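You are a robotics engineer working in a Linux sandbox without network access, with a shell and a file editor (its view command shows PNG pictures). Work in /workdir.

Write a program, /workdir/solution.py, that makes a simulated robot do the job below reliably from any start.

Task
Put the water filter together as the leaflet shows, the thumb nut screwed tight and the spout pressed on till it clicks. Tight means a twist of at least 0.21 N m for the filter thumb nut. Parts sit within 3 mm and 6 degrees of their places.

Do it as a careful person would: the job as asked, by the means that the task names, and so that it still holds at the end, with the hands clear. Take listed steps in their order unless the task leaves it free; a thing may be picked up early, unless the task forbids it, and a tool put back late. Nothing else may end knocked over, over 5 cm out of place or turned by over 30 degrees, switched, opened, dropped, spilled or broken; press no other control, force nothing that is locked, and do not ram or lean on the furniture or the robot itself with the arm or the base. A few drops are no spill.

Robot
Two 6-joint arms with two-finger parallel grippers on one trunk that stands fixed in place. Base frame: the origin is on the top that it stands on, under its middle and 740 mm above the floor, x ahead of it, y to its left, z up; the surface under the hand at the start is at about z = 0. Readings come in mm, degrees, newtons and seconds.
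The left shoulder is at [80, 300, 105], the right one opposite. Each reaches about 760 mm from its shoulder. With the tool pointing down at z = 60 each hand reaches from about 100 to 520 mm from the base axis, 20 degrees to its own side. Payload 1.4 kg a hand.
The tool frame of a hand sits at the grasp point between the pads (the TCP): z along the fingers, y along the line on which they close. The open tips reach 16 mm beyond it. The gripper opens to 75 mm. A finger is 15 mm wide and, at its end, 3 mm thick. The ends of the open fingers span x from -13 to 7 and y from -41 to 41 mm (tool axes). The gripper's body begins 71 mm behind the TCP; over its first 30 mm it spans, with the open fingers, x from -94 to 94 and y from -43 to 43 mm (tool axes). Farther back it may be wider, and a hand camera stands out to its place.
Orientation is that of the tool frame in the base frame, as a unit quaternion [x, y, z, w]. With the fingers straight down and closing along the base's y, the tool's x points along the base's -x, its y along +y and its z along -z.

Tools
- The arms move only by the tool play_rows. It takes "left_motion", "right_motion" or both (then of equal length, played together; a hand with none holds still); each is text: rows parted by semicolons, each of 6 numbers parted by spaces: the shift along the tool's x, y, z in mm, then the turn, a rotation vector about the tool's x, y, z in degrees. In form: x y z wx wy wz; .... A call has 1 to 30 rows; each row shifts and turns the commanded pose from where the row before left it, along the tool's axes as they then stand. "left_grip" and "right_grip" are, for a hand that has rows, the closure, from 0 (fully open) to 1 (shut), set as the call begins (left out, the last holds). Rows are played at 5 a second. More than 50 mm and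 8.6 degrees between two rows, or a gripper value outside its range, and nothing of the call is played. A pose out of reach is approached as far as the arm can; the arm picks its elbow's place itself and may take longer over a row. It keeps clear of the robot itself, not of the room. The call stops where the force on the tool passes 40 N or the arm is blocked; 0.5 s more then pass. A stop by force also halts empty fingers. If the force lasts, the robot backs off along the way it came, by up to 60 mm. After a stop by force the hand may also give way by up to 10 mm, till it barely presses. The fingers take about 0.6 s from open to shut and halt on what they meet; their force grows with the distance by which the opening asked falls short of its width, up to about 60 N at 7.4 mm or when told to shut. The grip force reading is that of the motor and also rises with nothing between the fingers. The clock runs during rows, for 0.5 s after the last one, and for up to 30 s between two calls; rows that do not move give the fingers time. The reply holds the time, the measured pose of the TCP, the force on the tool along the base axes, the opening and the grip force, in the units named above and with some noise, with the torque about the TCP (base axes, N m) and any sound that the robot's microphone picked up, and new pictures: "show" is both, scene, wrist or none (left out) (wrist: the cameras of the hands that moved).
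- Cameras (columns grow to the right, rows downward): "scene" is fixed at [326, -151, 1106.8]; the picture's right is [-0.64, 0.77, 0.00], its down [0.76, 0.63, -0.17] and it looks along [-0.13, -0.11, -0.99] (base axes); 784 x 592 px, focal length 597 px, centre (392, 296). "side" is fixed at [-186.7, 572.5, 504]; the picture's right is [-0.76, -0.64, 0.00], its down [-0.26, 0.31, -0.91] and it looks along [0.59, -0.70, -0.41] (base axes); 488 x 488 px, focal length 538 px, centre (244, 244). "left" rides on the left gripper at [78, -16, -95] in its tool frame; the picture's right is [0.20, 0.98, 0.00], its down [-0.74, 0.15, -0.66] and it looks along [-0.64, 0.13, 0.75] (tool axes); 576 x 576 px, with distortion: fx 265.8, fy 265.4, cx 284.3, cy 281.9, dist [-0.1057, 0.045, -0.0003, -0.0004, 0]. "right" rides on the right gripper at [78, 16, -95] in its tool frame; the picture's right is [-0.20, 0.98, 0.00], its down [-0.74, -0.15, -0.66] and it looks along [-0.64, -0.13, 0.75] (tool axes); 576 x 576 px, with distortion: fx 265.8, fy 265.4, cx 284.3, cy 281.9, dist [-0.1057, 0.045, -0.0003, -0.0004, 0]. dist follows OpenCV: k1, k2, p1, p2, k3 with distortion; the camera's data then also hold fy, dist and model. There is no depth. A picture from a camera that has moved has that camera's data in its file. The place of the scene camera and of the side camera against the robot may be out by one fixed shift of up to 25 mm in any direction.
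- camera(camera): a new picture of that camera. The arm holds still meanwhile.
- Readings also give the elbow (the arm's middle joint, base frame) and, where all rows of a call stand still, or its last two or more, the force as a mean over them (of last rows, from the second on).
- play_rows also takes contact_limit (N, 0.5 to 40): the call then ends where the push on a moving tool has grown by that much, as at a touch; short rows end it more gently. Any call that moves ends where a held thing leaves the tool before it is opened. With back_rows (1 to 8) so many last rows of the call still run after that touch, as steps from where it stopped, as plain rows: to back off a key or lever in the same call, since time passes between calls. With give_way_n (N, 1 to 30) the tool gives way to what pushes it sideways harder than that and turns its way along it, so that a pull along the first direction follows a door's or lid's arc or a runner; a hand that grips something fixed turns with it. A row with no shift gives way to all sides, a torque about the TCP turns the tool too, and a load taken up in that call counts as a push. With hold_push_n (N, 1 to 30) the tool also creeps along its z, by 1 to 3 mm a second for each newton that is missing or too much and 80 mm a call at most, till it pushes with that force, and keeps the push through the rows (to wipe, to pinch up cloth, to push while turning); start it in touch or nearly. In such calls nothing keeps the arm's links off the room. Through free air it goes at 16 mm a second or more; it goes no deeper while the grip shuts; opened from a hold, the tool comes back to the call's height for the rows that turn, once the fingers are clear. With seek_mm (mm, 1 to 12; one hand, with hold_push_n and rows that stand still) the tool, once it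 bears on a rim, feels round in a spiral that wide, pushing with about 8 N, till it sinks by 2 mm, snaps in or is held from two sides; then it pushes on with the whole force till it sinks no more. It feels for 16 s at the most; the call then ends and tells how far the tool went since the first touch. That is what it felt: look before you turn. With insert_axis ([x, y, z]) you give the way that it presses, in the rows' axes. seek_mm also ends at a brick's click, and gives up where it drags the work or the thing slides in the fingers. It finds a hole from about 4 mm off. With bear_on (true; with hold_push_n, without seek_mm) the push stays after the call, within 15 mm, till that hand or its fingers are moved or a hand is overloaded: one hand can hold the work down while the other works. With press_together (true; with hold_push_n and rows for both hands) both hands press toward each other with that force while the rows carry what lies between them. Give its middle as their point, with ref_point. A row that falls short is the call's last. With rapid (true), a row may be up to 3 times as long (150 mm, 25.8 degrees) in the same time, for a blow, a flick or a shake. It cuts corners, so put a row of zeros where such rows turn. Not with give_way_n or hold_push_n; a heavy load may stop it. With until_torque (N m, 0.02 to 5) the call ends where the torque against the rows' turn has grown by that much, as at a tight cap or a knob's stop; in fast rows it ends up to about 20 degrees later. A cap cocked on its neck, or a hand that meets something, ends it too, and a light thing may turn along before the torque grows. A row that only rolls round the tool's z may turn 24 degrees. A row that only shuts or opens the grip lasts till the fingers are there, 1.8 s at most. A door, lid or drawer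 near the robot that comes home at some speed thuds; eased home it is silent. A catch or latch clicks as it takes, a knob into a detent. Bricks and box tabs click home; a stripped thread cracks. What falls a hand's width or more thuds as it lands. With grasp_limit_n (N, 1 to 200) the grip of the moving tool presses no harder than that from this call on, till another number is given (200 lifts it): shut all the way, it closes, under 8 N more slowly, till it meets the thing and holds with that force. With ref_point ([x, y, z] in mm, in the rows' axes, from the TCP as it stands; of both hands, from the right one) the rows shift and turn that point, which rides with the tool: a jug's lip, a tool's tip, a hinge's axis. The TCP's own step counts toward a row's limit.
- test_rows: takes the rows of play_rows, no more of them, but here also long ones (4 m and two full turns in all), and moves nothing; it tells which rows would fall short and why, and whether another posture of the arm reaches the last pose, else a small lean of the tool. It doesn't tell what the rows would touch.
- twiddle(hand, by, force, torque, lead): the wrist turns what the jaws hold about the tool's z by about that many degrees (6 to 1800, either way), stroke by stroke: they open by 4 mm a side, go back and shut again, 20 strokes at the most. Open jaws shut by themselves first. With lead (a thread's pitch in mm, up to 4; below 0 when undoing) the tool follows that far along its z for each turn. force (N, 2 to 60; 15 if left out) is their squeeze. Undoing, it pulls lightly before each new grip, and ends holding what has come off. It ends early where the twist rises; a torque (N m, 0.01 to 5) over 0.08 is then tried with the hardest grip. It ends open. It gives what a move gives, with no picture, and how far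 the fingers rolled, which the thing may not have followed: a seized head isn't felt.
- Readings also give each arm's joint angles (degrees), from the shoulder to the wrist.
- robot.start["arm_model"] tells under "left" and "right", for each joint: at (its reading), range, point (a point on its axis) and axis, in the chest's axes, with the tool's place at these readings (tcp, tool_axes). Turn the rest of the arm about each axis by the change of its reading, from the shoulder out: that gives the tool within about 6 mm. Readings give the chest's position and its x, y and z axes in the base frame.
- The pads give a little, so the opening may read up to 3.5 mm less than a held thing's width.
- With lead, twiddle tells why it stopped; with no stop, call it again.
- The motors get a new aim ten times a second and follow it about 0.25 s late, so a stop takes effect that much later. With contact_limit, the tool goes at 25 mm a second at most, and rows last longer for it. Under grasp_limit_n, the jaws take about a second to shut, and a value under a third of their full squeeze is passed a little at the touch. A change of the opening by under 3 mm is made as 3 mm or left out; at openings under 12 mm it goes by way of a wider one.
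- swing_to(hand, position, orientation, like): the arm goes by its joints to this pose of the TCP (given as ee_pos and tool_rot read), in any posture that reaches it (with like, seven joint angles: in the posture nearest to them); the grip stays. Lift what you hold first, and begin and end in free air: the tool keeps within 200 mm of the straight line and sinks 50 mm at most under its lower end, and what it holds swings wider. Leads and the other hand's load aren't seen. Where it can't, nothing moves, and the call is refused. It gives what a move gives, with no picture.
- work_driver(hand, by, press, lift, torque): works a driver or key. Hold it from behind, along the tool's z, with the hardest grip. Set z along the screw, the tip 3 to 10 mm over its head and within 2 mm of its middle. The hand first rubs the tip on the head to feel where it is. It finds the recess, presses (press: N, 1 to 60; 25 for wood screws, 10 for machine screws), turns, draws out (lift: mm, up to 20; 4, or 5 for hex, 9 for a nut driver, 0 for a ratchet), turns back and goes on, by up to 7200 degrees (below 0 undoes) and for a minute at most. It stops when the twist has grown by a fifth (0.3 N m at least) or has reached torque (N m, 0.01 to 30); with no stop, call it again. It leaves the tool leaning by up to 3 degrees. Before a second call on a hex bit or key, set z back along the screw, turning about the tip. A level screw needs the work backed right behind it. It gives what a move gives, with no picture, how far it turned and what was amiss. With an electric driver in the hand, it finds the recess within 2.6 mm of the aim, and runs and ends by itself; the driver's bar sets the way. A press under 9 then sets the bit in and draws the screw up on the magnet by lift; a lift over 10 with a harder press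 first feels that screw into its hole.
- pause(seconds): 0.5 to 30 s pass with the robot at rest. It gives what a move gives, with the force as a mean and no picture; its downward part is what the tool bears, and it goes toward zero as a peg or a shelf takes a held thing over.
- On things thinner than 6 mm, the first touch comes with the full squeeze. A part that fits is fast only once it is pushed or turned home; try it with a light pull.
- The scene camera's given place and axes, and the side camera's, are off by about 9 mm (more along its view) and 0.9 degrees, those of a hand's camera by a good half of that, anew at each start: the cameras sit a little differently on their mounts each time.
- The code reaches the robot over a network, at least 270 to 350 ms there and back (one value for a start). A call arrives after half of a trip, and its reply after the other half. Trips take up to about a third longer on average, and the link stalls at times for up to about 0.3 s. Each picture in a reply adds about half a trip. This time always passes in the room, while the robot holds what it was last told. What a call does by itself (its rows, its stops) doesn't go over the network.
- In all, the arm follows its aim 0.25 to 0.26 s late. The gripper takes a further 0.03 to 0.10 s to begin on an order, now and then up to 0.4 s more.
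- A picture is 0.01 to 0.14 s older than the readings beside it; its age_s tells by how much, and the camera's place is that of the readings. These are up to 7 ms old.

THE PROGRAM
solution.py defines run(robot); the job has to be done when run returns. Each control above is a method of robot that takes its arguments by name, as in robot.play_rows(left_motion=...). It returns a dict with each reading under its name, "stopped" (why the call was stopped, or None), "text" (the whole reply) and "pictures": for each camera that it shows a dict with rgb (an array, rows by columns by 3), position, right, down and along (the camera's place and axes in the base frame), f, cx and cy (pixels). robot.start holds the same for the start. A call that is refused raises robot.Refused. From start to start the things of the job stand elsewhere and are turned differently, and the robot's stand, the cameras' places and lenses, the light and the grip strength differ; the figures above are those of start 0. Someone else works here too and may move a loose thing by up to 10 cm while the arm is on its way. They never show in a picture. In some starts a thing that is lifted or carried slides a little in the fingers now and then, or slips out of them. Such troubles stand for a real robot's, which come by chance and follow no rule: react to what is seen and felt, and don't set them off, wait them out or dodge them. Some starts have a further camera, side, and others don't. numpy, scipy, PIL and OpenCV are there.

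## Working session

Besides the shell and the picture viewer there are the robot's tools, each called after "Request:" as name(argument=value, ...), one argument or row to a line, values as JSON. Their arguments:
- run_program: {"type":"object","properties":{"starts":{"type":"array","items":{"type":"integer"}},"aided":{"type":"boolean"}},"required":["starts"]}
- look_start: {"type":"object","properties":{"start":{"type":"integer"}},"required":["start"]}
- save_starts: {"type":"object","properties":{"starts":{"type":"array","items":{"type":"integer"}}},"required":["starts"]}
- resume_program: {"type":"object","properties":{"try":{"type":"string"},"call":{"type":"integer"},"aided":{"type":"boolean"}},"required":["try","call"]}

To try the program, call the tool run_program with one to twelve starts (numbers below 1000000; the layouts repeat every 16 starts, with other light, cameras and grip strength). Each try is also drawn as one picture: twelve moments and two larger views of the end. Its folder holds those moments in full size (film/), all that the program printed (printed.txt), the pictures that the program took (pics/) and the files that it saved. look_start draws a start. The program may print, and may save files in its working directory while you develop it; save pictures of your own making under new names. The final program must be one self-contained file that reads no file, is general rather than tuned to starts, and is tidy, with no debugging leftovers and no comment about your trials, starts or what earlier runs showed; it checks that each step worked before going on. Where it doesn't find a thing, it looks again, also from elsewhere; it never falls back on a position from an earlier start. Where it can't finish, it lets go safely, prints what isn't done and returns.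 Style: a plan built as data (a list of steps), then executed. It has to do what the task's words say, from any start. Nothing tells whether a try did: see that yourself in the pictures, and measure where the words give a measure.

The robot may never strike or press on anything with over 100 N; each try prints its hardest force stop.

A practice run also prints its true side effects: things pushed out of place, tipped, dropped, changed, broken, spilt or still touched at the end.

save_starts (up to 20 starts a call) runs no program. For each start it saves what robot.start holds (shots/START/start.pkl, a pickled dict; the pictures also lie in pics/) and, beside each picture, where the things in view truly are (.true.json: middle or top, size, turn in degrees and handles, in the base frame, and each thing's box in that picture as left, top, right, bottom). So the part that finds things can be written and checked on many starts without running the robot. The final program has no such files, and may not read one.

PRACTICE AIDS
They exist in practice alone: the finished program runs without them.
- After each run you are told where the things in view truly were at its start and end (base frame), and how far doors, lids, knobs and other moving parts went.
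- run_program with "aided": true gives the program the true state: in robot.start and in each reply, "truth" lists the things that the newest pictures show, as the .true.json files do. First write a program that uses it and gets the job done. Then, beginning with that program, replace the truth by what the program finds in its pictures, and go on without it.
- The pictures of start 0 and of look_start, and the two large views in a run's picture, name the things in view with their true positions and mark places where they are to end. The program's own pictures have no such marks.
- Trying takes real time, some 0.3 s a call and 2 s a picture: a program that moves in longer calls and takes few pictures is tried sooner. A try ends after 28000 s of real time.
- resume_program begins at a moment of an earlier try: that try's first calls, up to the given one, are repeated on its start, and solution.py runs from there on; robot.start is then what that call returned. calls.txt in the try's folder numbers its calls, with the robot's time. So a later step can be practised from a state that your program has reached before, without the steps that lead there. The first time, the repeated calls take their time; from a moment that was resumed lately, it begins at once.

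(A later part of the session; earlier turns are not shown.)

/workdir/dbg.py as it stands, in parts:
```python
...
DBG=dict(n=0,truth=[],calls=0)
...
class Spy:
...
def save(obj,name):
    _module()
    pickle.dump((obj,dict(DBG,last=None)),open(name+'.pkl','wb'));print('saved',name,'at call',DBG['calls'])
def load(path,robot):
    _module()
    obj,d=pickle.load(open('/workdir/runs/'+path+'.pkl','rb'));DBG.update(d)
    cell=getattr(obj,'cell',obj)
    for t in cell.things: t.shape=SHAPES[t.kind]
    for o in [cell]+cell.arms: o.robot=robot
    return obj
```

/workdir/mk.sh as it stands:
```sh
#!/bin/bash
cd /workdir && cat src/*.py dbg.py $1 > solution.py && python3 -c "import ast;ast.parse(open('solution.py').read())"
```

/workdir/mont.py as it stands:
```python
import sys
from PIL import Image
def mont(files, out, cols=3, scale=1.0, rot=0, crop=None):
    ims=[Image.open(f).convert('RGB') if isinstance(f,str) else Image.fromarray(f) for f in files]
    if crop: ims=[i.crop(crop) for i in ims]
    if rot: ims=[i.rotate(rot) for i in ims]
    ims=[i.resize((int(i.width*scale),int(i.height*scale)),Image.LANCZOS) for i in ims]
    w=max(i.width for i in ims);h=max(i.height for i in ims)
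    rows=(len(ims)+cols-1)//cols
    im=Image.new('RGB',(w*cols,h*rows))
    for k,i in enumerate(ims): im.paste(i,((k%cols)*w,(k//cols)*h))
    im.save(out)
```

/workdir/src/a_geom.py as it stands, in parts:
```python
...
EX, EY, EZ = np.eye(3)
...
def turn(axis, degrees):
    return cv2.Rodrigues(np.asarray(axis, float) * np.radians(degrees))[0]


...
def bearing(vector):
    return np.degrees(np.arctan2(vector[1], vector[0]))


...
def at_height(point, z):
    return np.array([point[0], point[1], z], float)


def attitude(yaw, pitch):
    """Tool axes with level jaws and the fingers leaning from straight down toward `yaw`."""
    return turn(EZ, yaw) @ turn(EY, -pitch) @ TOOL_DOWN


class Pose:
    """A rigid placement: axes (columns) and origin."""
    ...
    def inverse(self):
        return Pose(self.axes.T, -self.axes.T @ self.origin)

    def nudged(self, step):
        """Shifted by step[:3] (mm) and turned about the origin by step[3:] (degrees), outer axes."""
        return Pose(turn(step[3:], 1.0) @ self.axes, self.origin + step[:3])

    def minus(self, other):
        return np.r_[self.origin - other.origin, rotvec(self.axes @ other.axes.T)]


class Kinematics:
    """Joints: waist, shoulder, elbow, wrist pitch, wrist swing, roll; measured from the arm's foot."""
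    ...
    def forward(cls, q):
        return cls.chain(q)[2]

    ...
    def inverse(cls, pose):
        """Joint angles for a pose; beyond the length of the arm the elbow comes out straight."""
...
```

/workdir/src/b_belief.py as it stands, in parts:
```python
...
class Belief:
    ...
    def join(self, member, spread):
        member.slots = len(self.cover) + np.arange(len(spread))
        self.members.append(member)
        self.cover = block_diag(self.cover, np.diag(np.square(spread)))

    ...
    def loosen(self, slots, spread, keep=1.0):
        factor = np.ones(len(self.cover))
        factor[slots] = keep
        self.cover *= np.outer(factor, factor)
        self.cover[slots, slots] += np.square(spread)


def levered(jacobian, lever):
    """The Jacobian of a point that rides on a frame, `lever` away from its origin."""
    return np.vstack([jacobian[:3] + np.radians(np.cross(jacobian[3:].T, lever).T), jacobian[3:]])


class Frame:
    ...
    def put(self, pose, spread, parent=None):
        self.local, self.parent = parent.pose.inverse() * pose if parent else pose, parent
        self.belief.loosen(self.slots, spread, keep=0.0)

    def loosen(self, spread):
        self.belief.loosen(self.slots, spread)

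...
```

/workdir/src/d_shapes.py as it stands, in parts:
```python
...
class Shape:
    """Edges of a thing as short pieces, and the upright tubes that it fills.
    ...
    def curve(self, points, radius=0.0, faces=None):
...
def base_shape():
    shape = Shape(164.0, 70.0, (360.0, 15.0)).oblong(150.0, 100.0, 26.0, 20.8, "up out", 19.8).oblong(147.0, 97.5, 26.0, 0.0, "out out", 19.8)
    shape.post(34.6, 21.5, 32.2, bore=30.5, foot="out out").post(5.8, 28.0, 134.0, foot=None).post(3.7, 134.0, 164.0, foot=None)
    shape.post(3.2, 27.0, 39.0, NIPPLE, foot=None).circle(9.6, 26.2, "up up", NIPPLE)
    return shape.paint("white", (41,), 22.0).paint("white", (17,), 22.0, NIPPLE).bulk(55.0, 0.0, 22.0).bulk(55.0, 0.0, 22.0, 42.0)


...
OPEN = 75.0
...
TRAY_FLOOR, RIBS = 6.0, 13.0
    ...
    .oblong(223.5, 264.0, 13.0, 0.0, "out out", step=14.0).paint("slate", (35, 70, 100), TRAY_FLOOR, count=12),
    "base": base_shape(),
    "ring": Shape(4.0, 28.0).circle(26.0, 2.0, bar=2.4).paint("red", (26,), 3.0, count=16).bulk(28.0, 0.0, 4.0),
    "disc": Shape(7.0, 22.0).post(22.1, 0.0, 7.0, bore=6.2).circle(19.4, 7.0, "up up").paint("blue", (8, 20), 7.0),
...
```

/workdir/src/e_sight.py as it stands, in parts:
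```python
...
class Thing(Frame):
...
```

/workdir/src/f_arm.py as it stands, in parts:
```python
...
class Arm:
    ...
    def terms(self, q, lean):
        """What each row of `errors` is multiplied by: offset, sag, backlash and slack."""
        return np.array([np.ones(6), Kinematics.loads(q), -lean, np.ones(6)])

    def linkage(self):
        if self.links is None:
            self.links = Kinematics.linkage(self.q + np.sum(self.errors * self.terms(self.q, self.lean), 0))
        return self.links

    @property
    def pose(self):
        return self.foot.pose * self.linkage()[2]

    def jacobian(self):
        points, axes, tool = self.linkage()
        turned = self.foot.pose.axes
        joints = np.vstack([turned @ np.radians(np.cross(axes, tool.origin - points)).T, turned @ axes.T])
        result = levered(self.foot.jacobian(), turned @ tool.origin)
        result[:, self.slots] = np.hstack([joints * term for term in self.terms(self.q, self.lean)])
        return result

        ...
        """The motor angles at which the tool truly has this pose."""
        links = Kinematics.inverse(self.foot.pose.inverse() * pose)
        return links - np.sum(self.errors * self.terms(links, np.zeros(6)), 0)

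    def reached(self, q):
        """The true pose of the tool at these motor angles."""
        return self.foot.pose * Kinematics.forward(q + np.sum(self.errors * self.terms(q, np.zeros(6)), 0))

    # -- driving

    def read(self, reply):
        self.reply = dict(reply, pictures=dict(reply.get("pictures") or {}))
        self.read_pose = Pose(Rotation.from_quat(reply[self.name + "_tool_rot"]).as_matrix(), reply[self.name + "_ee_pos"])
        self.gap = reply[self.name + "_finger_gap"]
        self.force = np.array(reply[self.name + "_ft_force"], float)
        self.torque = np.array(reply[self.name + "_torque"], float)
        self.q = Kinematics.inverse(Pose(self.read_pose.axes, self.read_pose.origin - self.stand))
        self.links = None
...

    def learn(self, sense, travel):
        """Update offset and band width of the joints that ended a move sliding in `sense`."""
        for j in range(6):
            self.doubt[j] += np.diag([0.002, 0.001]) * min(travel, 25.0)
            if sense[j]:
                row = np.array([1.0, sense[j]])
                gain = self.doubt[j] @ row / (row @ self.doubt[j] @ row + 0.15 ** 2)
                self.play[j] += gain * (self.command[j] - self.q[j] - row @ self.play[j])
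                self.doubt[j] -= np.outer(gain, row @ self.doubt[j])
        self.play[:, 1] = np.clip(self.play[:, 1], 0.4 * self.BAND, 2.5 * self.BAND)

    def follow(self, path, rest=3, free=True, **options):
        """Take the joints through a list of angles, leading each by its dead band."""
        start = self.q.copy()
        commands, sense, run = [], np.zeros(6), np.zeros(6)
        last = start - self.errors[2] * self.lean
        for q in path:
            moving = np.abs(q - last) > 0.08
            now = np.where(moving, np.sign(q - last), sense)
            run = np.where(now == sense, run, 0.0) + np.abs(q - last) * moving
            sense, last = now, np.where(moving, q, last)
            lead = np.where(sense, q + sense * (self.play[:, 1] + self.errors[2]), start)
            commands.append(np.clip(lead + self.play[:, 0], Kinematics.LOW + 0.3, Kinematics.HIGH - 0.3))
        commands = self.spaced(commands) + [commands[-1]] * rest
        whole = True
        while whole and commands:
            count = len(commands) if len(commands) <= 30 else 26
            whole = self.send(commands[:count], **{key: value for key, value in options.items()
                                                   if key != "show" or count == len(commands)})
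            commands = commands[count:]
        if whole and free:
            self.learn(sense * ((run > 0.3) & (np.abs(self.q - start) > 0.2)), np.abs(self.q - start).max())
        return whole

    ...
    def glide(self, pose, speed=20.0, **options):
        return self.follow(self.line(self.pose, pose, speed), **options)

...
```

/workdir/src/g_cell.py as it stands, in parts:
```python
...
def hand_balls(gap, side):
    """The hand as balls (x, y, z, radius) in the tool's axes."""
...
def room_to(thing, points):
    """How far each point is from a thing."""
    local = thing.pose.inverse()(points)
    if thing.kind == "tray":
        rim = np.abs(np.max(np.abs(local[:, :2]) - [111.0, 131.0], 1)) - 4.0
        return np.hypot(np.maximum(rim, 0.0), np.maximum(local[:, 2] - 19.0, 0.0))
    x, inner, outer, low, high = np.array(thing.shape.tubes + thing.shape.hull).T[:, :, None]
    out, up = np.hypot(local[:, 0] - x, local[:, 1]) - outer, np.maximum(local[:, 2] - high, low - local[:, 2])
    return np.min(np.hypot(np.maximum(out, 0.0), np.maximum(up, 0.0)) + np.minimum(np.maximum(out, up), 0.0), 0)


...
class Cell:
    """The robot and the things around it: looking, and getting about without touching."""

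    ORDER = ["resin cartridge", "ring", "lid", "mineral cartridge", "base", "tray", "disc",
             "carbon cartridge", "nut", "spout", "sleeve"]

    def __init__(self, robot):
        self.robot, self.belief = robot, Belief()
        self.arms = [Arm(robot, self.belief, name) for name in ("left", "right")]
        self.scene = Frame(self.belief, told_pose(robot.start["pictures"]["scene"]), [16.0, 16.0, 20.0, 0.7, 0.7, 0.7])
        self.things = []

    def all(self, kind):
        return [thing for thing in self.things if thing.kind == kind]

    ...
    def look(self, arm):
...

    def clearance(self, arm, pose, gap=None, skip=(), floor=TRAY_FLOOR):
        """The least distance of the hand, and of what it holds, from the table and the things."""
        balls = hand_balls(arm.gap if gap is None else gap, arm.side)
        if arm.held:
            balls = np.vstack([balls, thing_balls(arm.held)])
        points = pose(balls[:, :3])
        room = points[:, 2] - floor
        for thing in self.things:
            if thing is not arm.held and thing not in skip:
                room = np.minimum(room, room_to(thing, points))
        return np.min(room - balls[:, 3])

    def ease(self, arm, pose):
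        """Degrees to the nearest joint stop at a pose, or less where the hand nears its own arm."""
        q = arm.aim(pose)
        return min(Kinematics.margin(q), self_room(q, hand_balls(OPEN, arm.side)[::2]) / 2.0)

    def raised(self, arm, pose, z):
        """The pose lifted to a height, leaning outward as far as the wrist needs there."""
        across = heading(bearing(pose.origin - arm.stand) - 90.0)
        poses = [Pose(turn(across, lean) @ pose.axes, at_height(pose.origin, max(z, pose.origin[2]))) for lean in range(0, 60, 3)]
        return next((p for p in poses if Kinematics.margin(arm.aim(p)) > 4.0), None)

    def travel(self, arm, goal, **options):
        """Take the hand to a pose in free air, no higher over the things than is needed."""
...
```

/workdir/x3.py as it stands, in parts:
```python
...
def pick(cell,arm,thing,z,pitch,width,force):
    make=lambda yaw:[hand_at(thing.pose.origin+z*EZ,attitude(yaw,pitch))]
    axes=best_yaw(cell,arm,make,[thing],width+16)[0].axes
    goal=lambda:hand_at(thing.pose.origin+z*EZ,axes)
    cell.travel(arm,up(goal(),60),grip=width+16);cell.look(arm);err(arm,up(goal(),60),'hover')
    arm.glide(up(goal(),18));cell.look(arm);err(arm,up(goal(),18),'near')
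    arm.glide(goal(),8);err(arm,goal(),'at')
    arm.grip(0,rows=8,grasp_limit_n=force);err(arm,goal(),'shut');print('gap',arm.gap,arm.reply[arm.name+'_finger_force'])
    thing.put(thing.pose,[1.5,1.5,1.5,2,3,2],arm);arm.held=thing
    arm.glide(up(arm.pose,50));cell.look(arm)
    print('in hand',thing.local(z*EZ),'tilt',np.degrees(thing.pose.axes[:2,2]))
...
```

View /workdir/v/a.png

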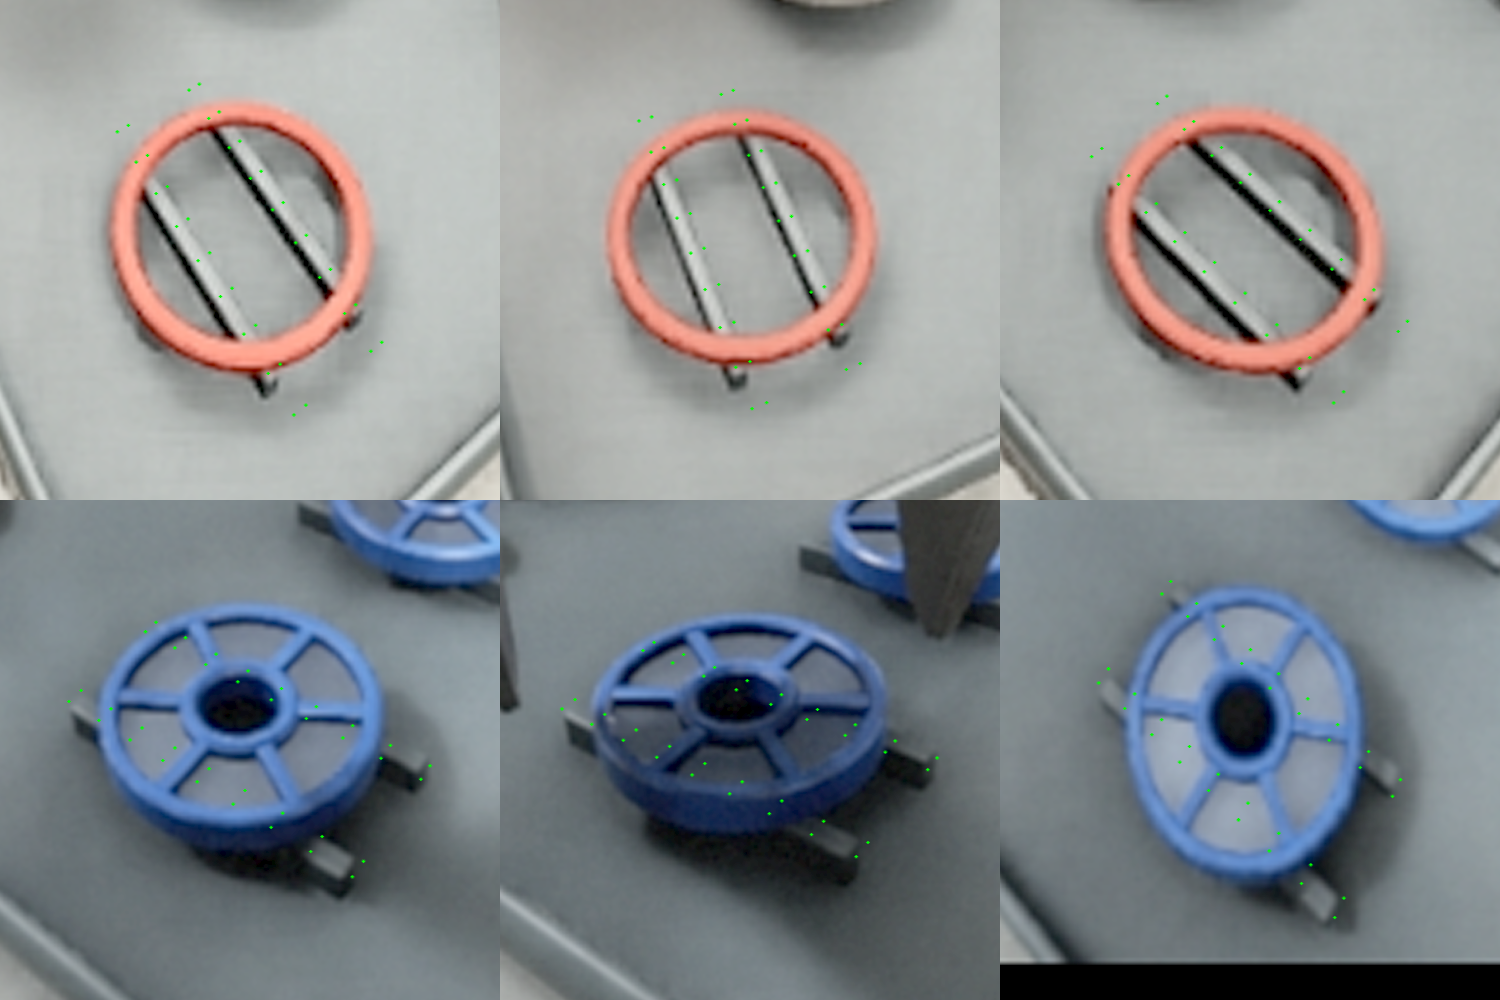

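```bash
cd /workdir && python3 - <<'E'
def sub(f,a,b,n=1):
    s=open(f).read(); assert s.count(a)>=1,(f,a); open(f,'w').write(s.replace(a,b) if n==0 else s.replace(a,b,n))
sub('src/f_arm.py','''    def linkage(self):
        if self.links is None:
            self.links = Kinematics.linkage(self.q + np.sum(self.errors * self.terms(self.q, self.lean), 0))
        return self.links
''','''    def angles(self):
        return self.q + np.sum(self.errors * self.terms(self.q, self.lean), 0)

    def linkage(self):
        if self.links is None:
            self.links = Kinematics.linkage(self.angles())
        return self.links
''')
sub('src/f_arm.py','''    # -- driving
''','''    def trimmed(self, goal, point, tilt=0.8, yaw=6.0):
        """A pose close to the goal that asks no joint for a step too small to free it.

        `point` is the spot of the tool that matters most; `tilt` and `yaw` are the degrees
        that count as much as a third of a millimetre there.
        """
        want, have = Kinematics.inverse(self.foot.pose.inverse() * goal), self.angles()
        points, axes, tool = Kinematics.linkage(want)
        effect = np.vstack([np.radians(np.cross(axes, tool(point) - points)).T * 3.0, axes.T / [[tilt], [tilt], [yaw]]])
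        choices = []
        for moving in map(np.array, product((False, True), repeat=6)):
            miss = have - want
            miss[moving] = np.linalg.lstsq(effect[:, moving], -effect[:, ~moving] @ miss[~moving], rcond=None)[0]
            if np.all(np.abs(want + miss - have)[moving] > 0.3):
                choices.append((np.sum((effect @ miss) ** 2) + np.sum((0.15 * effect[:, moving]) ** 2), want + miss))
        return self.foot.pose * Kinematics.forward(min(choices, key=lambda choice: choice[0])[1])

    # -- driving
''')
sub('src/f_arm.py','''    def learn(self, sense, travel):
        """Update offset and band width of the joints that ended a move sliding in `sense`."""
        for j in range(6):
            self.doubt[j] += np.diag([0.002, 0.001]) * min(travel, 25.0)
''','''    def learn(self, sense, stuck, travel):
        """Update offset and band width of the joints that were last led in `sense`."""
        for j in range(6):
            self.doubt[j] += np.diag([0.002, 0.001]) * min(travel + 3.0, 25.0)
''')
sub('src/f_arm.py','''(self.command[j] - self.q[j] - row @ self.play[j])''','''(self.command[j] - self.q[j] - 0.15 * sense[j] * stuck[j] - row @ self.play[j])''')
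sub('src/f_arm.py','''            self.learn(sense * ((run > 0.3) & (np.abs(self.q - start) > 0.2)), np.abs(self.q - start).max())''','''            self.learn(sense * (run > 0.2), np.abs(self.q - start) < 0.1, np.abs(self.q - start).max())''')
sub('src/g_cell.py','''    x, inner, outer, low, high = np.array''','''    if thing.kind == "ribs":
        return np.linalg.norm(np.maximum(np.abs(np.abs(local) - [9.0, 0.0, 0.0]) - [1.5, 28.0, RIBS], 0.0), axis=1)
    x, inner, outer, low, high = np.array''')
sub('src/d_shapes.py','''    "base": base_shape(),
''','''    "ribs": Shape(RIBS, 0.0),
    "base": base_shape(),
''')
sub('src/g_cell.py','''"spout", "sleeve"]''','''"spout", "sleeve", "ribs"]''')
sub('src/g_cell.py','''    def clearance(self, arm, pose, gap=None, skip=(), floor=TRAY_FLOOR):
        """The least distance of the hand, and of what it holds, from the table and the things."""
        balls = hand_balls(arm.gap if gap is None else gap, arm.side)
        if arm.held:
''','''    def clearance(self, arm, pose, gap=None, skip=(), floor=TRAY_FLOOR):
        """The least distance of the hand, and of what it holds, from the table and the things."""
        balls = hand_balls(arm.gap if gap is None else gap, arm.side)
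        if arm.held and arm.held not in skip:
''')
E
cat > src/h_job.py <<'E'
# ---------------------------------------------------------------- holds

class Grip:
    """How a kind of part is held: `holds` are poses of the tool in the part's axes, best first."""

    def __init__(self, width, spare, force, holds):
        self.width, self.open, self.force, self.holds = width, min(width + spare, OPEN), force, holds


def pinch(axes, point, depth=11.0):
    """The tool's pose with a point between the pads, `depth` beyond the TCP."""
    return Pose(axes, np.asarray(point, float) - axes @ [(depth - 15.0) / 2.0, 0.0, depth])


def round_grip(width, force, z, pitches, depth=11.0):
    return Grip(width, 16.0, force, [pinch(attitude(0.0, pitch), [0.0, 0.0, z], depth) for pitch in pitches])


GRIPS = {
    "ring": Grip(4.0, 9.0, 15.0, [pinch(turn(EY, -25.0) @ attitude(yaw, 0.0), [-26.0, 0.0, 2.0], 13.0) for yaw in (90.0, -90.0)]),
    "disc": round_grip(44.0, 18.0, 4.2, (16.0, 24.0, 32.0), 13.5),
    "sleeve": round_grip(56.0, 15.0, 85.0, (26.0, 34.0, 42.0)),
    "lid": round_grip(59.0, 20.0, 12.0, (14.0, 22.0, 30.0)),
    "nut": round_grip(31.0, 20.0, 12.0, (8.0, 14.0, 22.0)),
}
GRIPS.update({name + " cartridge": round_grip(44.0, 18.0, 20.0, (16.0, 24.0, 32.0, 40.0)) for name in ("carbon", "resin", "mineral")})
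ROD_TOP = 164.0


class Job:
    def __init__(self, cell):
        self.cell = cell
        self.base = cell.all("base")[0]

    # -- choosing

    def stance(self, arm, hold, places, gap, skip):
        """The best turn of a round part, and its merit, for holding it at each of some places."""
        cell, choices = self.cell, []
        radial = bearing(places[0] - arm.stand)
        for aside in sorted(np.arange(-120.0, 121.0, 10.0), key=abs):
            if choices and max(choices)[0] > 8.0 - abs(aside) / 30.0:
                break
            poses = [Pose(turn(EZ, radial + aside), place) * hold for place in places]
            merit = min(min(cell.ease(arm, pose) for pose in poses), 8.0)
            if merit > 0.0:
                merit = min(merit, 8.0 * min(cell.clearance(arm, pose, gap, skip) for pose in poses) + 4.0)
            choices.append((merit - abs(aside) / 30.0, radial + aside))
        return max(choices)

    def choose(self, thing):
        grip, choices = GRIPS[thing.kind], []
        for arm in self.cell.arms:
            for rank, hold in enumerate(grip.holds):
                at_pick = self.stance(arm, hold, [thing.pose.origin], grip.open, [thing])
                at_rod = self.stance(arm, hold, [self.base.pose([0.0, 0.0, z]) for z in (ROD_TOP + 20.0, ROD_TOP)], grip.open, [thing])
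                choices.append((min(at_pick[0], at_rod[0]) - 0.7 * rank, arm, hold, at_pick[1], at_rod[1]))
        best = max(choices, key=lambda choice: choice[0])
        note("choose", thing.kind, best[1].name, [round(c[0], 1) for c in choices], best[3:])
        return best[1:]

    # -- picking

    def take(self, thing, arm, hold, yaw):
        cell, grip = self.cell, GRIPS[thing.kind]

        def goal(lift):
            return Pose(turn(EZ, yaw), thing.pose.origin + lift * EZ) * hold
        clear = thing.shape.height - hold([0.0, 0.0, 16.0])[2]
        point = np.array([0.0, 0.0, 12.0])
        cell.travel(arm, goal(clear + 45.0), grip=grip.open)
        cell.look(arm)
        arm.glide(goal(clear + 8.0))
        cell.look(arm)
        arm.glide(arm.trimmed(goal(0.0), point), 8.0)
        note("at", arm.pose.minus(goal(0.0)))
        arm.grip(0.0, rows=8, grasp_limit_n=grip.force)
        note("gap", arm.gap, arm.reply[arm.name + "_finger_force"])
        thing.put(thing.pose, [1.5, 1.5, 1.5, 2.0, 3.0, 2.0], arm)
        arm.held = thing
        arm.glide(arm.pose.nudged(np.r_[0.0, 0.0, 45.0, 0.0, 0.0, 0.0]))
        cell.look(arm)
        note("in hand", (thing.local * hold).minus(Pose())[:3], np.degrees(thing.pose.axes[:2, 2]))

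    # -- placing

    def over(self, arm, z, yaw=None):
        """The tool's pose with the held part upright on the rod's axis, its foot at a height."""
        held = arm.held
        axes = turn(np.cross(held.pose.axes[:, 2], EZ), np.degrees(1.0)) @ held.pose.axes
        if yaw is not None:
            axes = turn(EZ, yaw - bearing(axes[:, 0])) @ axes
        return Pose(axes, self.base.pose([0.0, 0.0, z])) * held.local.inverse()

    def miss(self, arm):
        return np.linalg.norm((arm.held.pose.origin - self.base.pose.origin)[:2])

    def lower(self, arm, z, speed=8.0, **options):
        arm.glide(arm.trimmed(self.over(arm, z), arm.held.local.origin), speed, **options)
        note_offset(self, arm, z)

    def bring(self, arm, yaw):
        cell = self.cell
        cell.travel(arm, self.over(arm, ROD_TOP + 20.0, yaw))
        arm.held.loosen([0.5, 0.3, 0.5, 0.5, 2.0, 0.5])
        cell.look(arm)
        self.lower(arm, ROD_TOP + 6.0)
        cell.look(arm)
        for _ in range(3):
            if self.miss(arm) > 0.7:
                self.lower(arm, ROD_TOP + 6.0)

    def lowest(self, arm, seat):
        """The least height to which the hand can take the held part without meeting anything."""
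        return next(z for z in np.arange(seat, ROD_TOP, 1.5)
                    if self.cell.clearance(arm, self.over(arm, z), GRIPS[arm.held.kind].open, [arm.held]) > 2.0)

    def release(self, arm, seat):
        thing = arm.held
        arm.grip(GRIPS[thing.kind].open)
        arm.held = None
        thing.put(self.base.pose * Pose(None, [0.0, 0.0, seat]), [0.6, 0.6, 1.0, 0.7, 0.7, 0.0], self.base)
        arm.glide(self.cell.raised(arm, arm.pose, 205.0))
        self.cell.look(arm)

    def thread(self, thing, seat):
        arm, hold, at_pick, at_rod = self.choose(thing)
        self.take(thing, arm, hold, at_pick)
        self.bring(arm, at_rod)
        end = self.lowest(arm, seat + 1.0)
        for z in [z for z in (140.0, 120.0) if z > end + 4.0] + [end]:
            self.lower(arm, z, free=False)
        self.release(arm, seat)


E
cat >> dbg.py <<'E'
def note(*a): print('  ',*a)
def note_offset(job,arm,tag=''):
    t=arm.held;b=job.base;cell=job.cell
    J=t.jacobian()[:3]-levered(b.jacobian(),t.pose.origin-b.pose.origin)[:3]
    R=turn(EZ,arm.q[0]).T
    print('   to',tag,'c%d'%DBG['calls'],np.round(R@(t.pose.origin-b.pose.origin),1),'sd',np.sqrt(np.diag(R@J@cell.belief.cover@J.T@R.T)),'tilt',R[:2,:2]@np.degrees(t.pose.axes[:2,2]),'F',R@arm.force)
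E
cat > x5.py <<'E'
def run(robot):
    robot=Spy(robot);cell=load('010_start0/s1',robot)
    for t in cell.all('disc')+cell.all('ring'):
        tray=min(cell.all('tray'),key=lambda r:np.linalg.norm(r.pose.origin-t.pose.origin))
        cell.things.append(Thing(cell.belief,'ribs',tray.pose.inverse()*Pose(tray.pose.axes,at_height(t.pose.origin,0)),np.zeros(6),tray))
    job=Job(cell)
    for k,(kind,seat) in enumerate([('ring',22),('disc',22),('carbon cartridge',29),('disc',59),('resin cartridge',66),('disc',96),('mineral cartridge',103),('sleeve',26)]):
        thing=min([t for t in cell.all(kind) if not t.parent],key=lambda t:np.linalg.norm(t.pose.origin-job.base.pose.origin))
        job.thread(thing,seat)
        save(job,'p%d'%k)
E
./mk.sh x5.py
```

```text
(no output)
```

Request:
resume_program(
  try="010_start0",
  call=23,
  aided=true,
)

```text
start 0: the program crashed; ended at 87 s after 3 calls; force stops 0; side effects: none; picture: runs/013_start0/film.png
truly, at the start (base frame, mm): filter base middle [348.0, -243.0, 82.0], turned -57.0 degrees; seal ring middle [220.0, 124.0, 15.0], turned -89.0 degrees; strainer disc middle [260.0, -472.0, 17.0], turned -90.0 degrees; carbon cartridge middle [380.0, -540.0, 21.0], turned -90.0 degrees; strainer disc middle [260.0, -540.0, 17.0], turned -90.0 degrees; resin cartridge middle [380.0, -608.0, 21.0], turned -90.0 degrees; strainer disc middle [260.0, -608.0, 17.0], turned -90.0 degrees; mineral cartridge middle [380.0, -472.0, 21.0], turned -90.0 degrees; filter sleeve middle [380.0, 127.0, 64.0], turned -89.0 degrees; filter lid middle [296.0, 70.0, 14.0], turned -89.0 degrees; filter thumb nut middle [222.0, 14.0, 16.0], turned -89.0 degrees; filter spout middle [360.0, 12.0, 66.0],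 turned -179.0 degrees; cartridge tray middle [330.0, -540.0, 9.0], turned -90.0 degrees; small washing tub middle [315.0, -780.0, 45.0], turned -90.0 degrees; small yellow t-shirt middle [326.0, -788.0, 36.0], its own corners (two of the hem, then the upper outer ends) [[301.0, -836.0, 5.0], [309.0, -768.0, 5.0], [294.0, -704.0, 5.0], [367.0, -833.0, 5.0]], the middle of its top edge [344.0, -728.0, 40.0], 19% lying open; housing tray middle [296.0, 70.0, 10.0], turned -89.0 degrees
truly, at the end (base frame, mm): filter base middle [348.0, -243.0, 82.0], turned -57.0 degrees; seal ring middle [220.0, 124.0, 15.0], turned -89.0 degrees; strainer disc middle [260.0, -472.0, 17.0], turned -90.0 degrees; carbon cartridge middle [380.0, -540.0, 21.0], turned -90.0 degrees; strainer disc middle [260.0, -540.0, 17.0], turned -90.0 degrees; resin cartridge middle [380.0, -608.0, 21.0], turned -90.0 degrees; strainer disc middle [260.0, -608.0, 17.0], turned -90.0 degrees; mineral cartridge middle [380.0, -472.0, 21.0], turned -90.0 degrees; filter sleeve middle [380.0, 127.0, 64.0], turned -89.0 degrees; filter lid middle [296.0, 70.0, 14.0], turned -89.0 degrees; filter thumb nut middle [222.0, 14.0, 16.0], turned -89.0 degrees; filter spout middle [360.0, 12.0, 66.0], turned -179.0 degrees; housing tray middle [296.0, 70.0, 10.0], turned -89.0 degrees; orange flannel middle [30.0, 652.0, 234.0], its own corners [[26.0, 789.0, 144.0], [20.0, 525.0, 144.0], [31.0, 525.0, 149.0], [39.0, 782.0, 149.0]], 8% lying open
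   choose ring right [np.float64(-15.7), np.float64(-16.4), np.float64(8.0), np.float64(7.3)] (np.float64(68.14050772358104), np.float64(14.359973607348712))
Traceback (most recent call last):
  File "solution.py", line 1213, in run
    job.thread(thing,seat)
    ~~~~~~~~~~^^^^^^^^^^^^
  File "solution.py", line 1126, in thread
    self.take(thing, arm, hold, at_pick)
    ~~~~~~~~~^^^^^^^^^^^^^^^^^^^^^^^^^^^
  File "solution.py", line 1070, in take
    cell.look(arm)
    ~~~~~~~~~^^^^^
  File "solution.py", line 1173, in look
    b=arm.pose;v=_look(self,arm,*a,**k)
                 ~~~~~^^^^^^^^^^^^^^^^^
  File "solution.py", line 877, in look
    absorb(self.belief, view, sorted(self.things, key=lambda thing: self.ORDER.index(thing.kind)), self.things)
    ~~~~~~^^^^^^^^^^^^^^^^^^^^^^^^^^^^^^^^^^^^^^^^^^^^^^^^^^^^^^^^^^^^^^^^^^^^^^^^^^^^^^^^^^^^^^^^^^^^^^^^^^^^^
  File "solution.py", line 549, in absorb
    line = Outline(view, thing, others)
  File "solution.py", line 462, in __init__
    free = facing & (seen[:, 2] > 15.0) & (sample(view.open, view.project(seen)[None])[0] > 0.99)
                                           ~~~~~~^^^^^^^^^^^^^^^^^^^^^^^^^^^^^^^^^^^^^
  File "solution.py", line 201, in sample
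    return cv2.remap(image, pixels.astype(np.float32), None, cv2.INTER_LINEAR, borderMode=cv2.BORDER_REPLICATE)
           ~~~~~~~~~^^^^^^^^^^^^^^^^^^^^^^^^^^^^^^^^^^^^^^^^^^^^^^^^^^^^^^^^^^^^^^^^^^^^^^^^^^^^^^^^^^^^^^^^^^^
cv2.error: OpenCV(4.12.0) /io/opencv/modules/imgproc/src/imgwarp.cpp:1703: error: (-215:Assertion failed) !_map1.empty() in function 'remap'
```

```bash
cd /workdir && python3 - <<'E'
def sub(f,a,b,n=1):
    s=open(f).read(); assert s.count(a)>=1,(f,a); open(f,'w').write(s.replace(a,b) if n==0 else s.replace(a,b,n))
sub('src/g_cell.py','''"spout", "sleeve", "ribs"]''','''"spout", "sleeve"]''')
sub('src/g_cell.py','''sorted(self.things, key=lambda thing: self.ORDER.index(thing.kind))''','''[thing for kind in self.ORDER for thing in self.all(kind)]''')
sub('src/h_job.py','def stance(self, arm, hold, places, gap, skip):','def stance(self, arm, hold, places, grip, skip):')
sub('src/h_job.py','cell.clearance(arm, pose, gap, skip) for pose in poses) + 4.0)','cell.clearance(arm, pose, gap, skip) for pose in poses for gap in (grip.open, grip.width)) + 4.0)')
sub('src/h_job.py','[thing.pose.origin], grip.open, [thing])','[thing.pose.origin], grip, [thing])')
sub('src/h_job.py','ROD_TOP)], grip.open, [thing])','ROD_TOP)], grip, [thing])')
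sub('src/h_job.py','[round(c[0], 1) for c in choices], best[3:])','np.array([c[0] for c in choices]), np.array(best[3:]))')
E
cat > sub.py <<'E'
def sub(f,a,b,n=1):
    s=open(f).read(); assert s.count(a)>=1,(f,a); open(f,'w').write(s.replace(a,b) if n==0 else s.replace(a,b,n))
E
./mk.sh x5.py
```

```text
(no output)
```

Request:
resume_program(
  try="010_start0",
  call=23,
  aided=true,
)

```text
start 0: the program crashed; ended at 87 s after 3 calls; force stops 0; side effects: none; picture: runs/014_start0/film.png
truly, at the start (base frame, mm): filter base middle [348.0, -243.0, 82.0], turned -57.0 degrees; seal ring middle [220.0, 124.0, 15.0], turned -89.0 degrees; strainer disc middle [260.0, -472.0, 17.0], turned -90.0 degrees; carbon cartridge middle [380.0, -540.0, 21.0], turned -90.0 degrees; strainer disc middle [260.0, -540.0, 17.0], turned -90.0 degrees; resin cartridge middle [380.0, -608.0, 21.0], turned -90.0 degrees; strainer disc middle [260.0, -608.0, 17.0], turned -90.0 degrees; mineral cartridge middle [380.0, -472.0, 21.0], turned -90.0 degrees; filter sleeve middle [380.0, 127.0, 64.0], turned -89.0 degrees; filter lid middle [296.0, 70.0, 14.0], turned -89.0 degrees; filter thumb nut middle [222.0, 14.0, 16.0], turned -89.0 degrees; filter spout middle [360.0, 12.0, 66.0], turned -179.0 degrees; cartridge tray middle [330.0, -540.0, 9.0], turned -90.0 degrees; small washing tub middle [315.0, -780.0, 45.0], turned -90.0 degrees; small yellow t-shirt middle [326.0, -788.0, 36.0], its own corners (two of the hem, then the upper outer ends) [[301.0, -836.0, 5.0], [309.0, -768.0, 5.0], [294.0, -704.0, 5.0], [367.0, -833.0, 5.0]], the middle of its top edge [344.0, -728.0, 40.0], 19% lying open; housing tray middle [296.0, 70.0, 10.0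], turned -89.0 degrees
truly, at the end (base frame, mm): filter base middle [348.0, -243.0, 82.0], turned -57.0 degrees; seal ring middle [220.0, 124.0, 15.0], turned -89.0 degrees; strainer disc middle [260.0, -472.0, 17.0], turned -90.0 degrees; carbon cartridge middle [380.0, -540.0, 21.0], turned -90.0 degrees; strainer disc middle [260.0, -540.0, 17.0], turned -90.0 degrees; resin cartridge middle [380.0, -608.0, 21.0], turned -90.0 degrees; strainer disc middle [260.0, -608.0, 17.0], turned -90.0 degrees; mineral cartridge middle [380.0, -472.0, 21.0], turned -90.0 degrees; filter sleeve middle [380.0, 127.0, 64.0], turned -89.0 degrees; filter lid middle [296.0, 70.0, 14.0], turned -89.0 degrees; filter thumb nut middle [222.0, 14.0, 16.0], turned -89.0 degrees; filter spout middle [360.0, 12.0, 66.0], turned -179.0 degrees; housing tray middle [296.0, 70.0, 10.0], turned -89.0 degrees; orange flannel middle [30.0, 652.0, 234.0], its own corners [[26.0, 789.0, 144.0], [20.0, 525.0, 144.0], [31.0, 525.0, 149.0], [39.0, 782.0, 149.0]], 8% lying open
   choose ring right [-15.7 -16.4   8.    7.3] [68.1 14.4]
   look 9 c26 r jump [ 2.4 -1.2  1.3  0.1 -0.2  0.1] tr8 ri9 li9 nu9
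Traceback (most recent call last):
  File "solution.py", line 1213, in run
    job.thread(thing,seat)
    ~~~~~~~~~~^^^^^^^^^^^^
  File "solution.py", line 1126, in thread
    self.take(thing, arm, hold, at_pick)
    ~~~~~~~~~^^^^^^^^^^^^^^^^^^^^^^^^^^^
  File "solution.py", line 1070, in take
    cell.look(arm)
    ~~~~~~~~~^^^^^
  File "solution.py", line 1176, in look
    snap(self,v,arm.name[0]);return v
    ~~~~^^^^^^^^^^^^^^^^^^^^
  File "solution.py", line 1166, in snap
    for l in outlines(view,cell.things,cell.things):
             ~~~~~~~~^^^^^^^^^^^^^^^^^^^^^^^^^^^^^^
  File "solution.py", line 479, in outlines
    found = [Outline(view, thing, others) for thing in things]
             ~~~~~~~^^^^^^^^^^^^^^^^^^^^^
  File "solution.py", line 462, in __init__
    free = facing & (seen[:, 2] > 15.0) & (sample(view.open, view.project(seen)[None])[0] > 0.99)
                                           ~~~~~~^^^^^^^^^^^^^^^^^^^^^^^^^^^^^^^^^^^^^
  File "solution.py", line 201, in sample
    return cv2.remap(image, pixels.astype(np.float32), None, cv2.INTER_LINEAR, borderMode=cv2.BORDER_REPLICATE)
           ~~~~~~~~~^^^^^^^^^^^^^^^^^^^^^^^^^^^^^^^^^^^^^^^^^^^^^^^^^^^^^^^^^^^^^^^^^^^^^^^^^^^^^^^^^^^^^^^^^^^
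cv2.error: OpenCV(4.12.0) /io/opencv/modules/imgproc/src/imgwarp.cpp:1703: error: (-215:Assertion failed) !_map1.empty() in function 'remap'
```

```bash
cd /workdir && python3 - <<'E'
from sub import sub
sub('src/d_shapes.py','''Shape(RIBS, 0.0),''','''Shape(RIBS, 0.0).curve([[9.0, -28.0, RIBS], [9.0, 28.0, RIBS]]).curve([[-9.0, -28.0, RIBS], [-9.0, 28.0, RIBS]]),''')
E
cat > off.py <<'E'
# offline access to the dev build:  from off import *
import runpy,glob,sys
_src=''.join(open(f).read() for f in sorted(glob.glob('/workdir/src/*.py')))+open('/workdir/dbg.py').read()
_n=__name__;__name__='<run_path>';exec(_src);__name__=_n
from mont import mont
E
python3 - <<'E'
from off import *
cell=load('010_start0/s1',None)
for t in cell.all('disc')+cell.all('ring'):
    tray=min(cell.all('tray'),key=lambda r:np.linalg.norm(r.pose.origin-t.pose.origin))
    cell.things.append(Thing(cell.belief,'ribs',tray.pose.inverse()*Pose(tray.pose.axes,at_height(t.pose.origin,0)),np.zeros(6),tray))
ring=cell.all('ring')[0];print(ring.pose.origin,[(t.pose.origin,bearing(t.pose.axes[:,0])) for t in cell.all('ribs')])
h=GRIPS['ring'].holds[0];arm=cell.arms[1]
for y in range(0,100,10):
    p=Pose(turn(EZ,y),ring.pose.origin)*h
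    print(y,cell.clearance(arm,p,4,[ring]),cell.clearance(arm,p,13,[ring]),cell.ease(arm,p),p(hand_balls(4,1)[[0,15],:3]))
E
```

```text
[230.6 125.2  13.2] [(array([ 270.2, -474.6,    0. ]), np.float64(89.94568544672909)), (array([ 269.9, -611.5,    0. ]), np.float64(89.94568544672909)), (array([ 270. , -543.1,    0. ]), np.float64(89.94568544672909)), (array([230.6, 125.2,  -0. ]), np.float64(91.39310655424612))]
0 2.8177914228555654 2.8672555033126095 21.290008050667538 [[208.2 122.2  15.7]
 [201.8 122.2  12.8]]
10 -1.7368230988485749 1.997251684215854 30.631394819075773 [[209.  118.3  15.7]
 [202.8 117.2  12.8]]
20 -1.7458534146117302 1.5183109824244374 38.899817941348786 [[210.5 114.7  15.7]
 [204.6 112.5  12.8]]
30 -0.5225690601595119 1.8623007772507782 46.13152500747599 [[212.7 111.4  15.7]
 [207.2 108.2  12.8]]
40 1.353992582902861 2.6707481698539546 52.23481041183125 [[215.3 108.5  15.7]
 [210.5 104.4  12.8]]
50 3.6760586433458835 2.8672555033126095 54.19918372404429 [[218.5 106.1  15.7]
 [214.4 101.2  12.8]]
60 4.769037681145756 2.8672555033126095 42.977199945193505 [[222.  104.3  15.7]
 [218.8  98.8  12.8]]
70 4.769037681145756 2.8672555033126095 31.543443503288216 [[225.7 103.1  15.7]
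 [223.5  97.1  12.8]]
80 4.769037681145756 2.8672555033126095 19.827763118994895 [[229.6 102.6  15.7]
 [228.5  96.3  12.8]]
90 4.769037681145756 2.8672555033126095 7.7672587044970385 [[233.6 102.8  15.7]
 [233.6  96.4  12.8]]
```

```bash
cd /workdir && ./mk.sh x5.py
```

```text
(no output)
```

Request:
resume_program(
  try="010_start0",
  call=23,
  aided=true,
)

```text
start 0: the program ran to its end; ended at 505 s after 161 calls; force stops 0; side effects: none; picture: runs/015_start0/film.png
truly, at the start (base frame, mm): filter base middle [348.0, -243.0, 82.0], turned -57.0 degrees; seal ring middle [220.0, 124.0, 15.0], turned -89.0 degrees; strainer disc middle [260.0, -472.0, 17.0], turned -90.0 degrees; carbon cartridge middle [380.0, -540.0, 21.0], turned -90.0 degrees; strainer disc middle [260.0, -540.0, 17.0], turned -90.0 degrees; resin cartridge middle [380.0, -608.0, 21.0], turned -90.0 degrees; strainer disc middle [260.0, -608.0, 17.0], turned -90.0 degrees; mineral cartridge middle [380.0, -472.0, 21.0], turned -90.0 degrees; filter sleeve middle [380.0, 127.0, 64.0], turned -89.0 degrees; filter lid middle [296.0, 70.0, 14.0], turned -89.0 degrees; filter thumb nut middle [222.0, 14.0, 16.0], turned -89.0 degrees; filter spout middle [360.0, 12.0, 66.0], turned -179.0 degrees; cartridge tray middle [330.0, -540.0, 9.0], turned -90.0 degrees; small washing tub middle [315.0, -780.0, 45.0], turned -90.0 degrees; small yellow t-shirt middle [326.0, -788.0, 36.0], its own corners (two of the hem, then the upper outer ends) [[301.0, -836.0, 5.0], [309.0, -768.0, 5.0], [294.0, -704.0, 5.0], [367.0, -833.0, 5.0]], the middle of its top edge [344.0, -728.0, 40.0], 19% lying open; housing tray middle [296.0, 70.0, 10.0], turned -89.0 degrees
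truly, at the end (base frame, mm): filter base middle [347.0, -243.0, 82.0], turned -57.0 degrees; seal ring middle [336.0, -227.0, 24.0], turned -125.0 degrees; strainer disc middle [337.0, -226.0, 25.0], turned -67.0 degrees; carbon cartridge middle [337.0, -226.0, 44.0], turned -73.0 degrees; strainer disc middle [337.0, -226.0, 62.0], turned -82.0 degrees; resin cartridge middle [337.0, -227.0, 81.0], turned -76.0 degrees; strainer disc middle [336.0, -226.0, 99.0], turned -81.0 degrees; mineral cartridge middle [336.0, -226.0, 118.0], turned -83.0 degrees; filter sleeve middle [467.0, -166.0, 28.0], turned -58.0 degrees; filter lid middle [296.0, 70.0, 14.0], turned -89.0 degrees; filter thumb nut middle [222.0, 14.0, 16.0], turned -89.0 degrees; filter spout middle [360.0, 12.0, 66.0], turned -179.0 degrees; filter leaflet middle [613.0, -327.0, 133.0], turned -93.0 degrees; housing tray middle [296.0, 70.0, 10.0], turned -89.0 degrees; cartridge tray middle [330.0, -539.0, 9.0], turned -90.0 degrees; orange flannel middle [30.0, 652.0, 234.0], its own corners [[26.0, 789.0, 144.0], [20.0, 525.0, 144.0], [31.0, 525.0, 149.0], [39.0, 782.0, 149.0]], 8% lying open
0.5 -0.2 96.8] sd [0.6 0.6 0.6] tilt [1.5 0.5] F [2.5 1.  2.6]
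   look 44 c143 r jump [-0.1 -0.3 -0.  -0.   0.  -0. ] tr9 ba7 ri8 re8 mi10 di8 di6 di7 ca7
saved p5 at call 143
   choose mineral cartridge right [-15.7 -16.5 -17.2 -17.9   6.5   7.3   6.6   5.9] [-27.5  14.2]
   look 45 c145 r jump [ 0.1  0.7 -0.6  0.2  0.   0. ] tr9 mi8
   look 46 c147 r jump [ 0.1 -0.2  0.1 -0.1 -0.   0. ] tr9 mi7
   at [-0.7  0.1  0.6 -1.3 -1.6  1.2]
   gap 43.7 17.2
   look 47 c151 r jump [-0.1 -0.2  0.1 -0.1  0.   0. ] tr10 mi7
   in hand [-1.5 -3.   1.7] [ 1.  -2.1]
   look 48 c153 r jump [-0.2 -0.3 -0.1  0.   0.  -0.1] tr9 ba7 ri9 re7 mi8 di9 di6 di7 ca7
   to 170.0 c154 [ -0.3  -0.5 166.6] sd [0.6 0.4 0.5] tilt [ 0.9 -0.9] F [ 2.1 -0.7  3.1]
   look 49 c155 r jump [ 0.1  0.   0.1 -0.  -0.   0. ] tr10 ba7 ri8 re7 mi8 di9 di6 di7 ca7
   to 140.0 c156 [  0.8  -0.7 142.4] sd [0.6 0.3 0.5] tilt [-0.3 -0.8] F [4.1 0.4 2.8]
   to 120.0 c157 [  0.4  -0.3 119.9] sd [0.6 0.4 0.5] tilt [ 0.3 -1. ] F [2.3 0.5 1.9]
   to 104.0 c158 [  0.4  -0.3 104.7] sd [0.6 0.4 0.5] tilt [ 0.5 -0.9] F [2.1 1.4 1.8]
   look 50 c161 r jump [ 0.1  0.5 -0.3  0.1  0.   0. ] tr10 ba7 ri8 re8 mi9 di9 di5 di7 ca7
saved p6 at call 161
   choose sleeve right [-15.6 -16.4 -17.1   2.1   7.3   6.6] [52.4 14.2]
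   look 51 c163 r jump [ 0.1  0.3  0.7  0.  -0.1  0. ] tr7 sl7
   look 52 c165 r jump [-0.3  0.1 -0.2 -0.   0.   0. ] tr10 SL5
   at [ 0.7  1.   4.  -0.9  1.2 -0.9]
   gap 55.7 10.1
   look 53 c169 r jump [ 0.   0.   0.1  0.  -0.  -0. ] tr10 SL3
   in hand [-8.4  4.6 10.2] [0.7 0.9]
   look 54 c172 r jump [-0.3  1.5  0.5  0.4  0.1  0. ] tr9 SL4
   to 170.0 c174 [176.2  -3.1 219.8] sd [1.7 2.  1.8] tilt [-35.9   2.1] F [4.3 1.1 2.4]
   look 55 c175 r jump [ 0.3 -0.5 -0.2 -0.2 -0.1 -0. ] tr9 ba8 ri8 re8 li9 mi8 di8 di9 di7 ca8 nu9 SL5 sp8
   to 170.0 c176 [229.5  -7.1 215.3] sd [1.6 1.8 1.8] tilt [-37.2   2.8] F [-5.4 -0.6 -4.4]
   to 170.0 c177 [234.2  -6.7 224.8] sd [1.6 1.8 1.8] tilt [-38.4   2.7] F [ 5.6 -0.7  3.2]
   to 170.0 c178 [235.4  -8.2 226.4] sd [1.6 1.8 1.8] tilt [-38.6   3. ] F [ 5.6 -1.9  3.2]
   to 140.0 c179 [178.5  -7.6 166.9] sd [1.6 1.8 1.7] tilt [-30.4   2.9] F [ 5.1 -0.3  1.8]
   to 120.0 c180 [160.5  -7.1 135.2] sd [1.6 1.8 1.7] tilt [-25.9   2.8] F [ 5.7 -1.4  2. ]
   to 27.0 c181 [67.5  3.4 58. ] sd [1.7 1.7 1.7] tilt [-15.1   0.1] F [ 8.1 -1.3 12.1]
   look 56 c184 r jump [ 0.3 -0.3  0.   0.  -0.  -0. ] tr10 ba6 ri8 re7 li10 mi8 di8 di8 di7 ca7 nu9 SL2 sp8
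saved p7 at call 184
```

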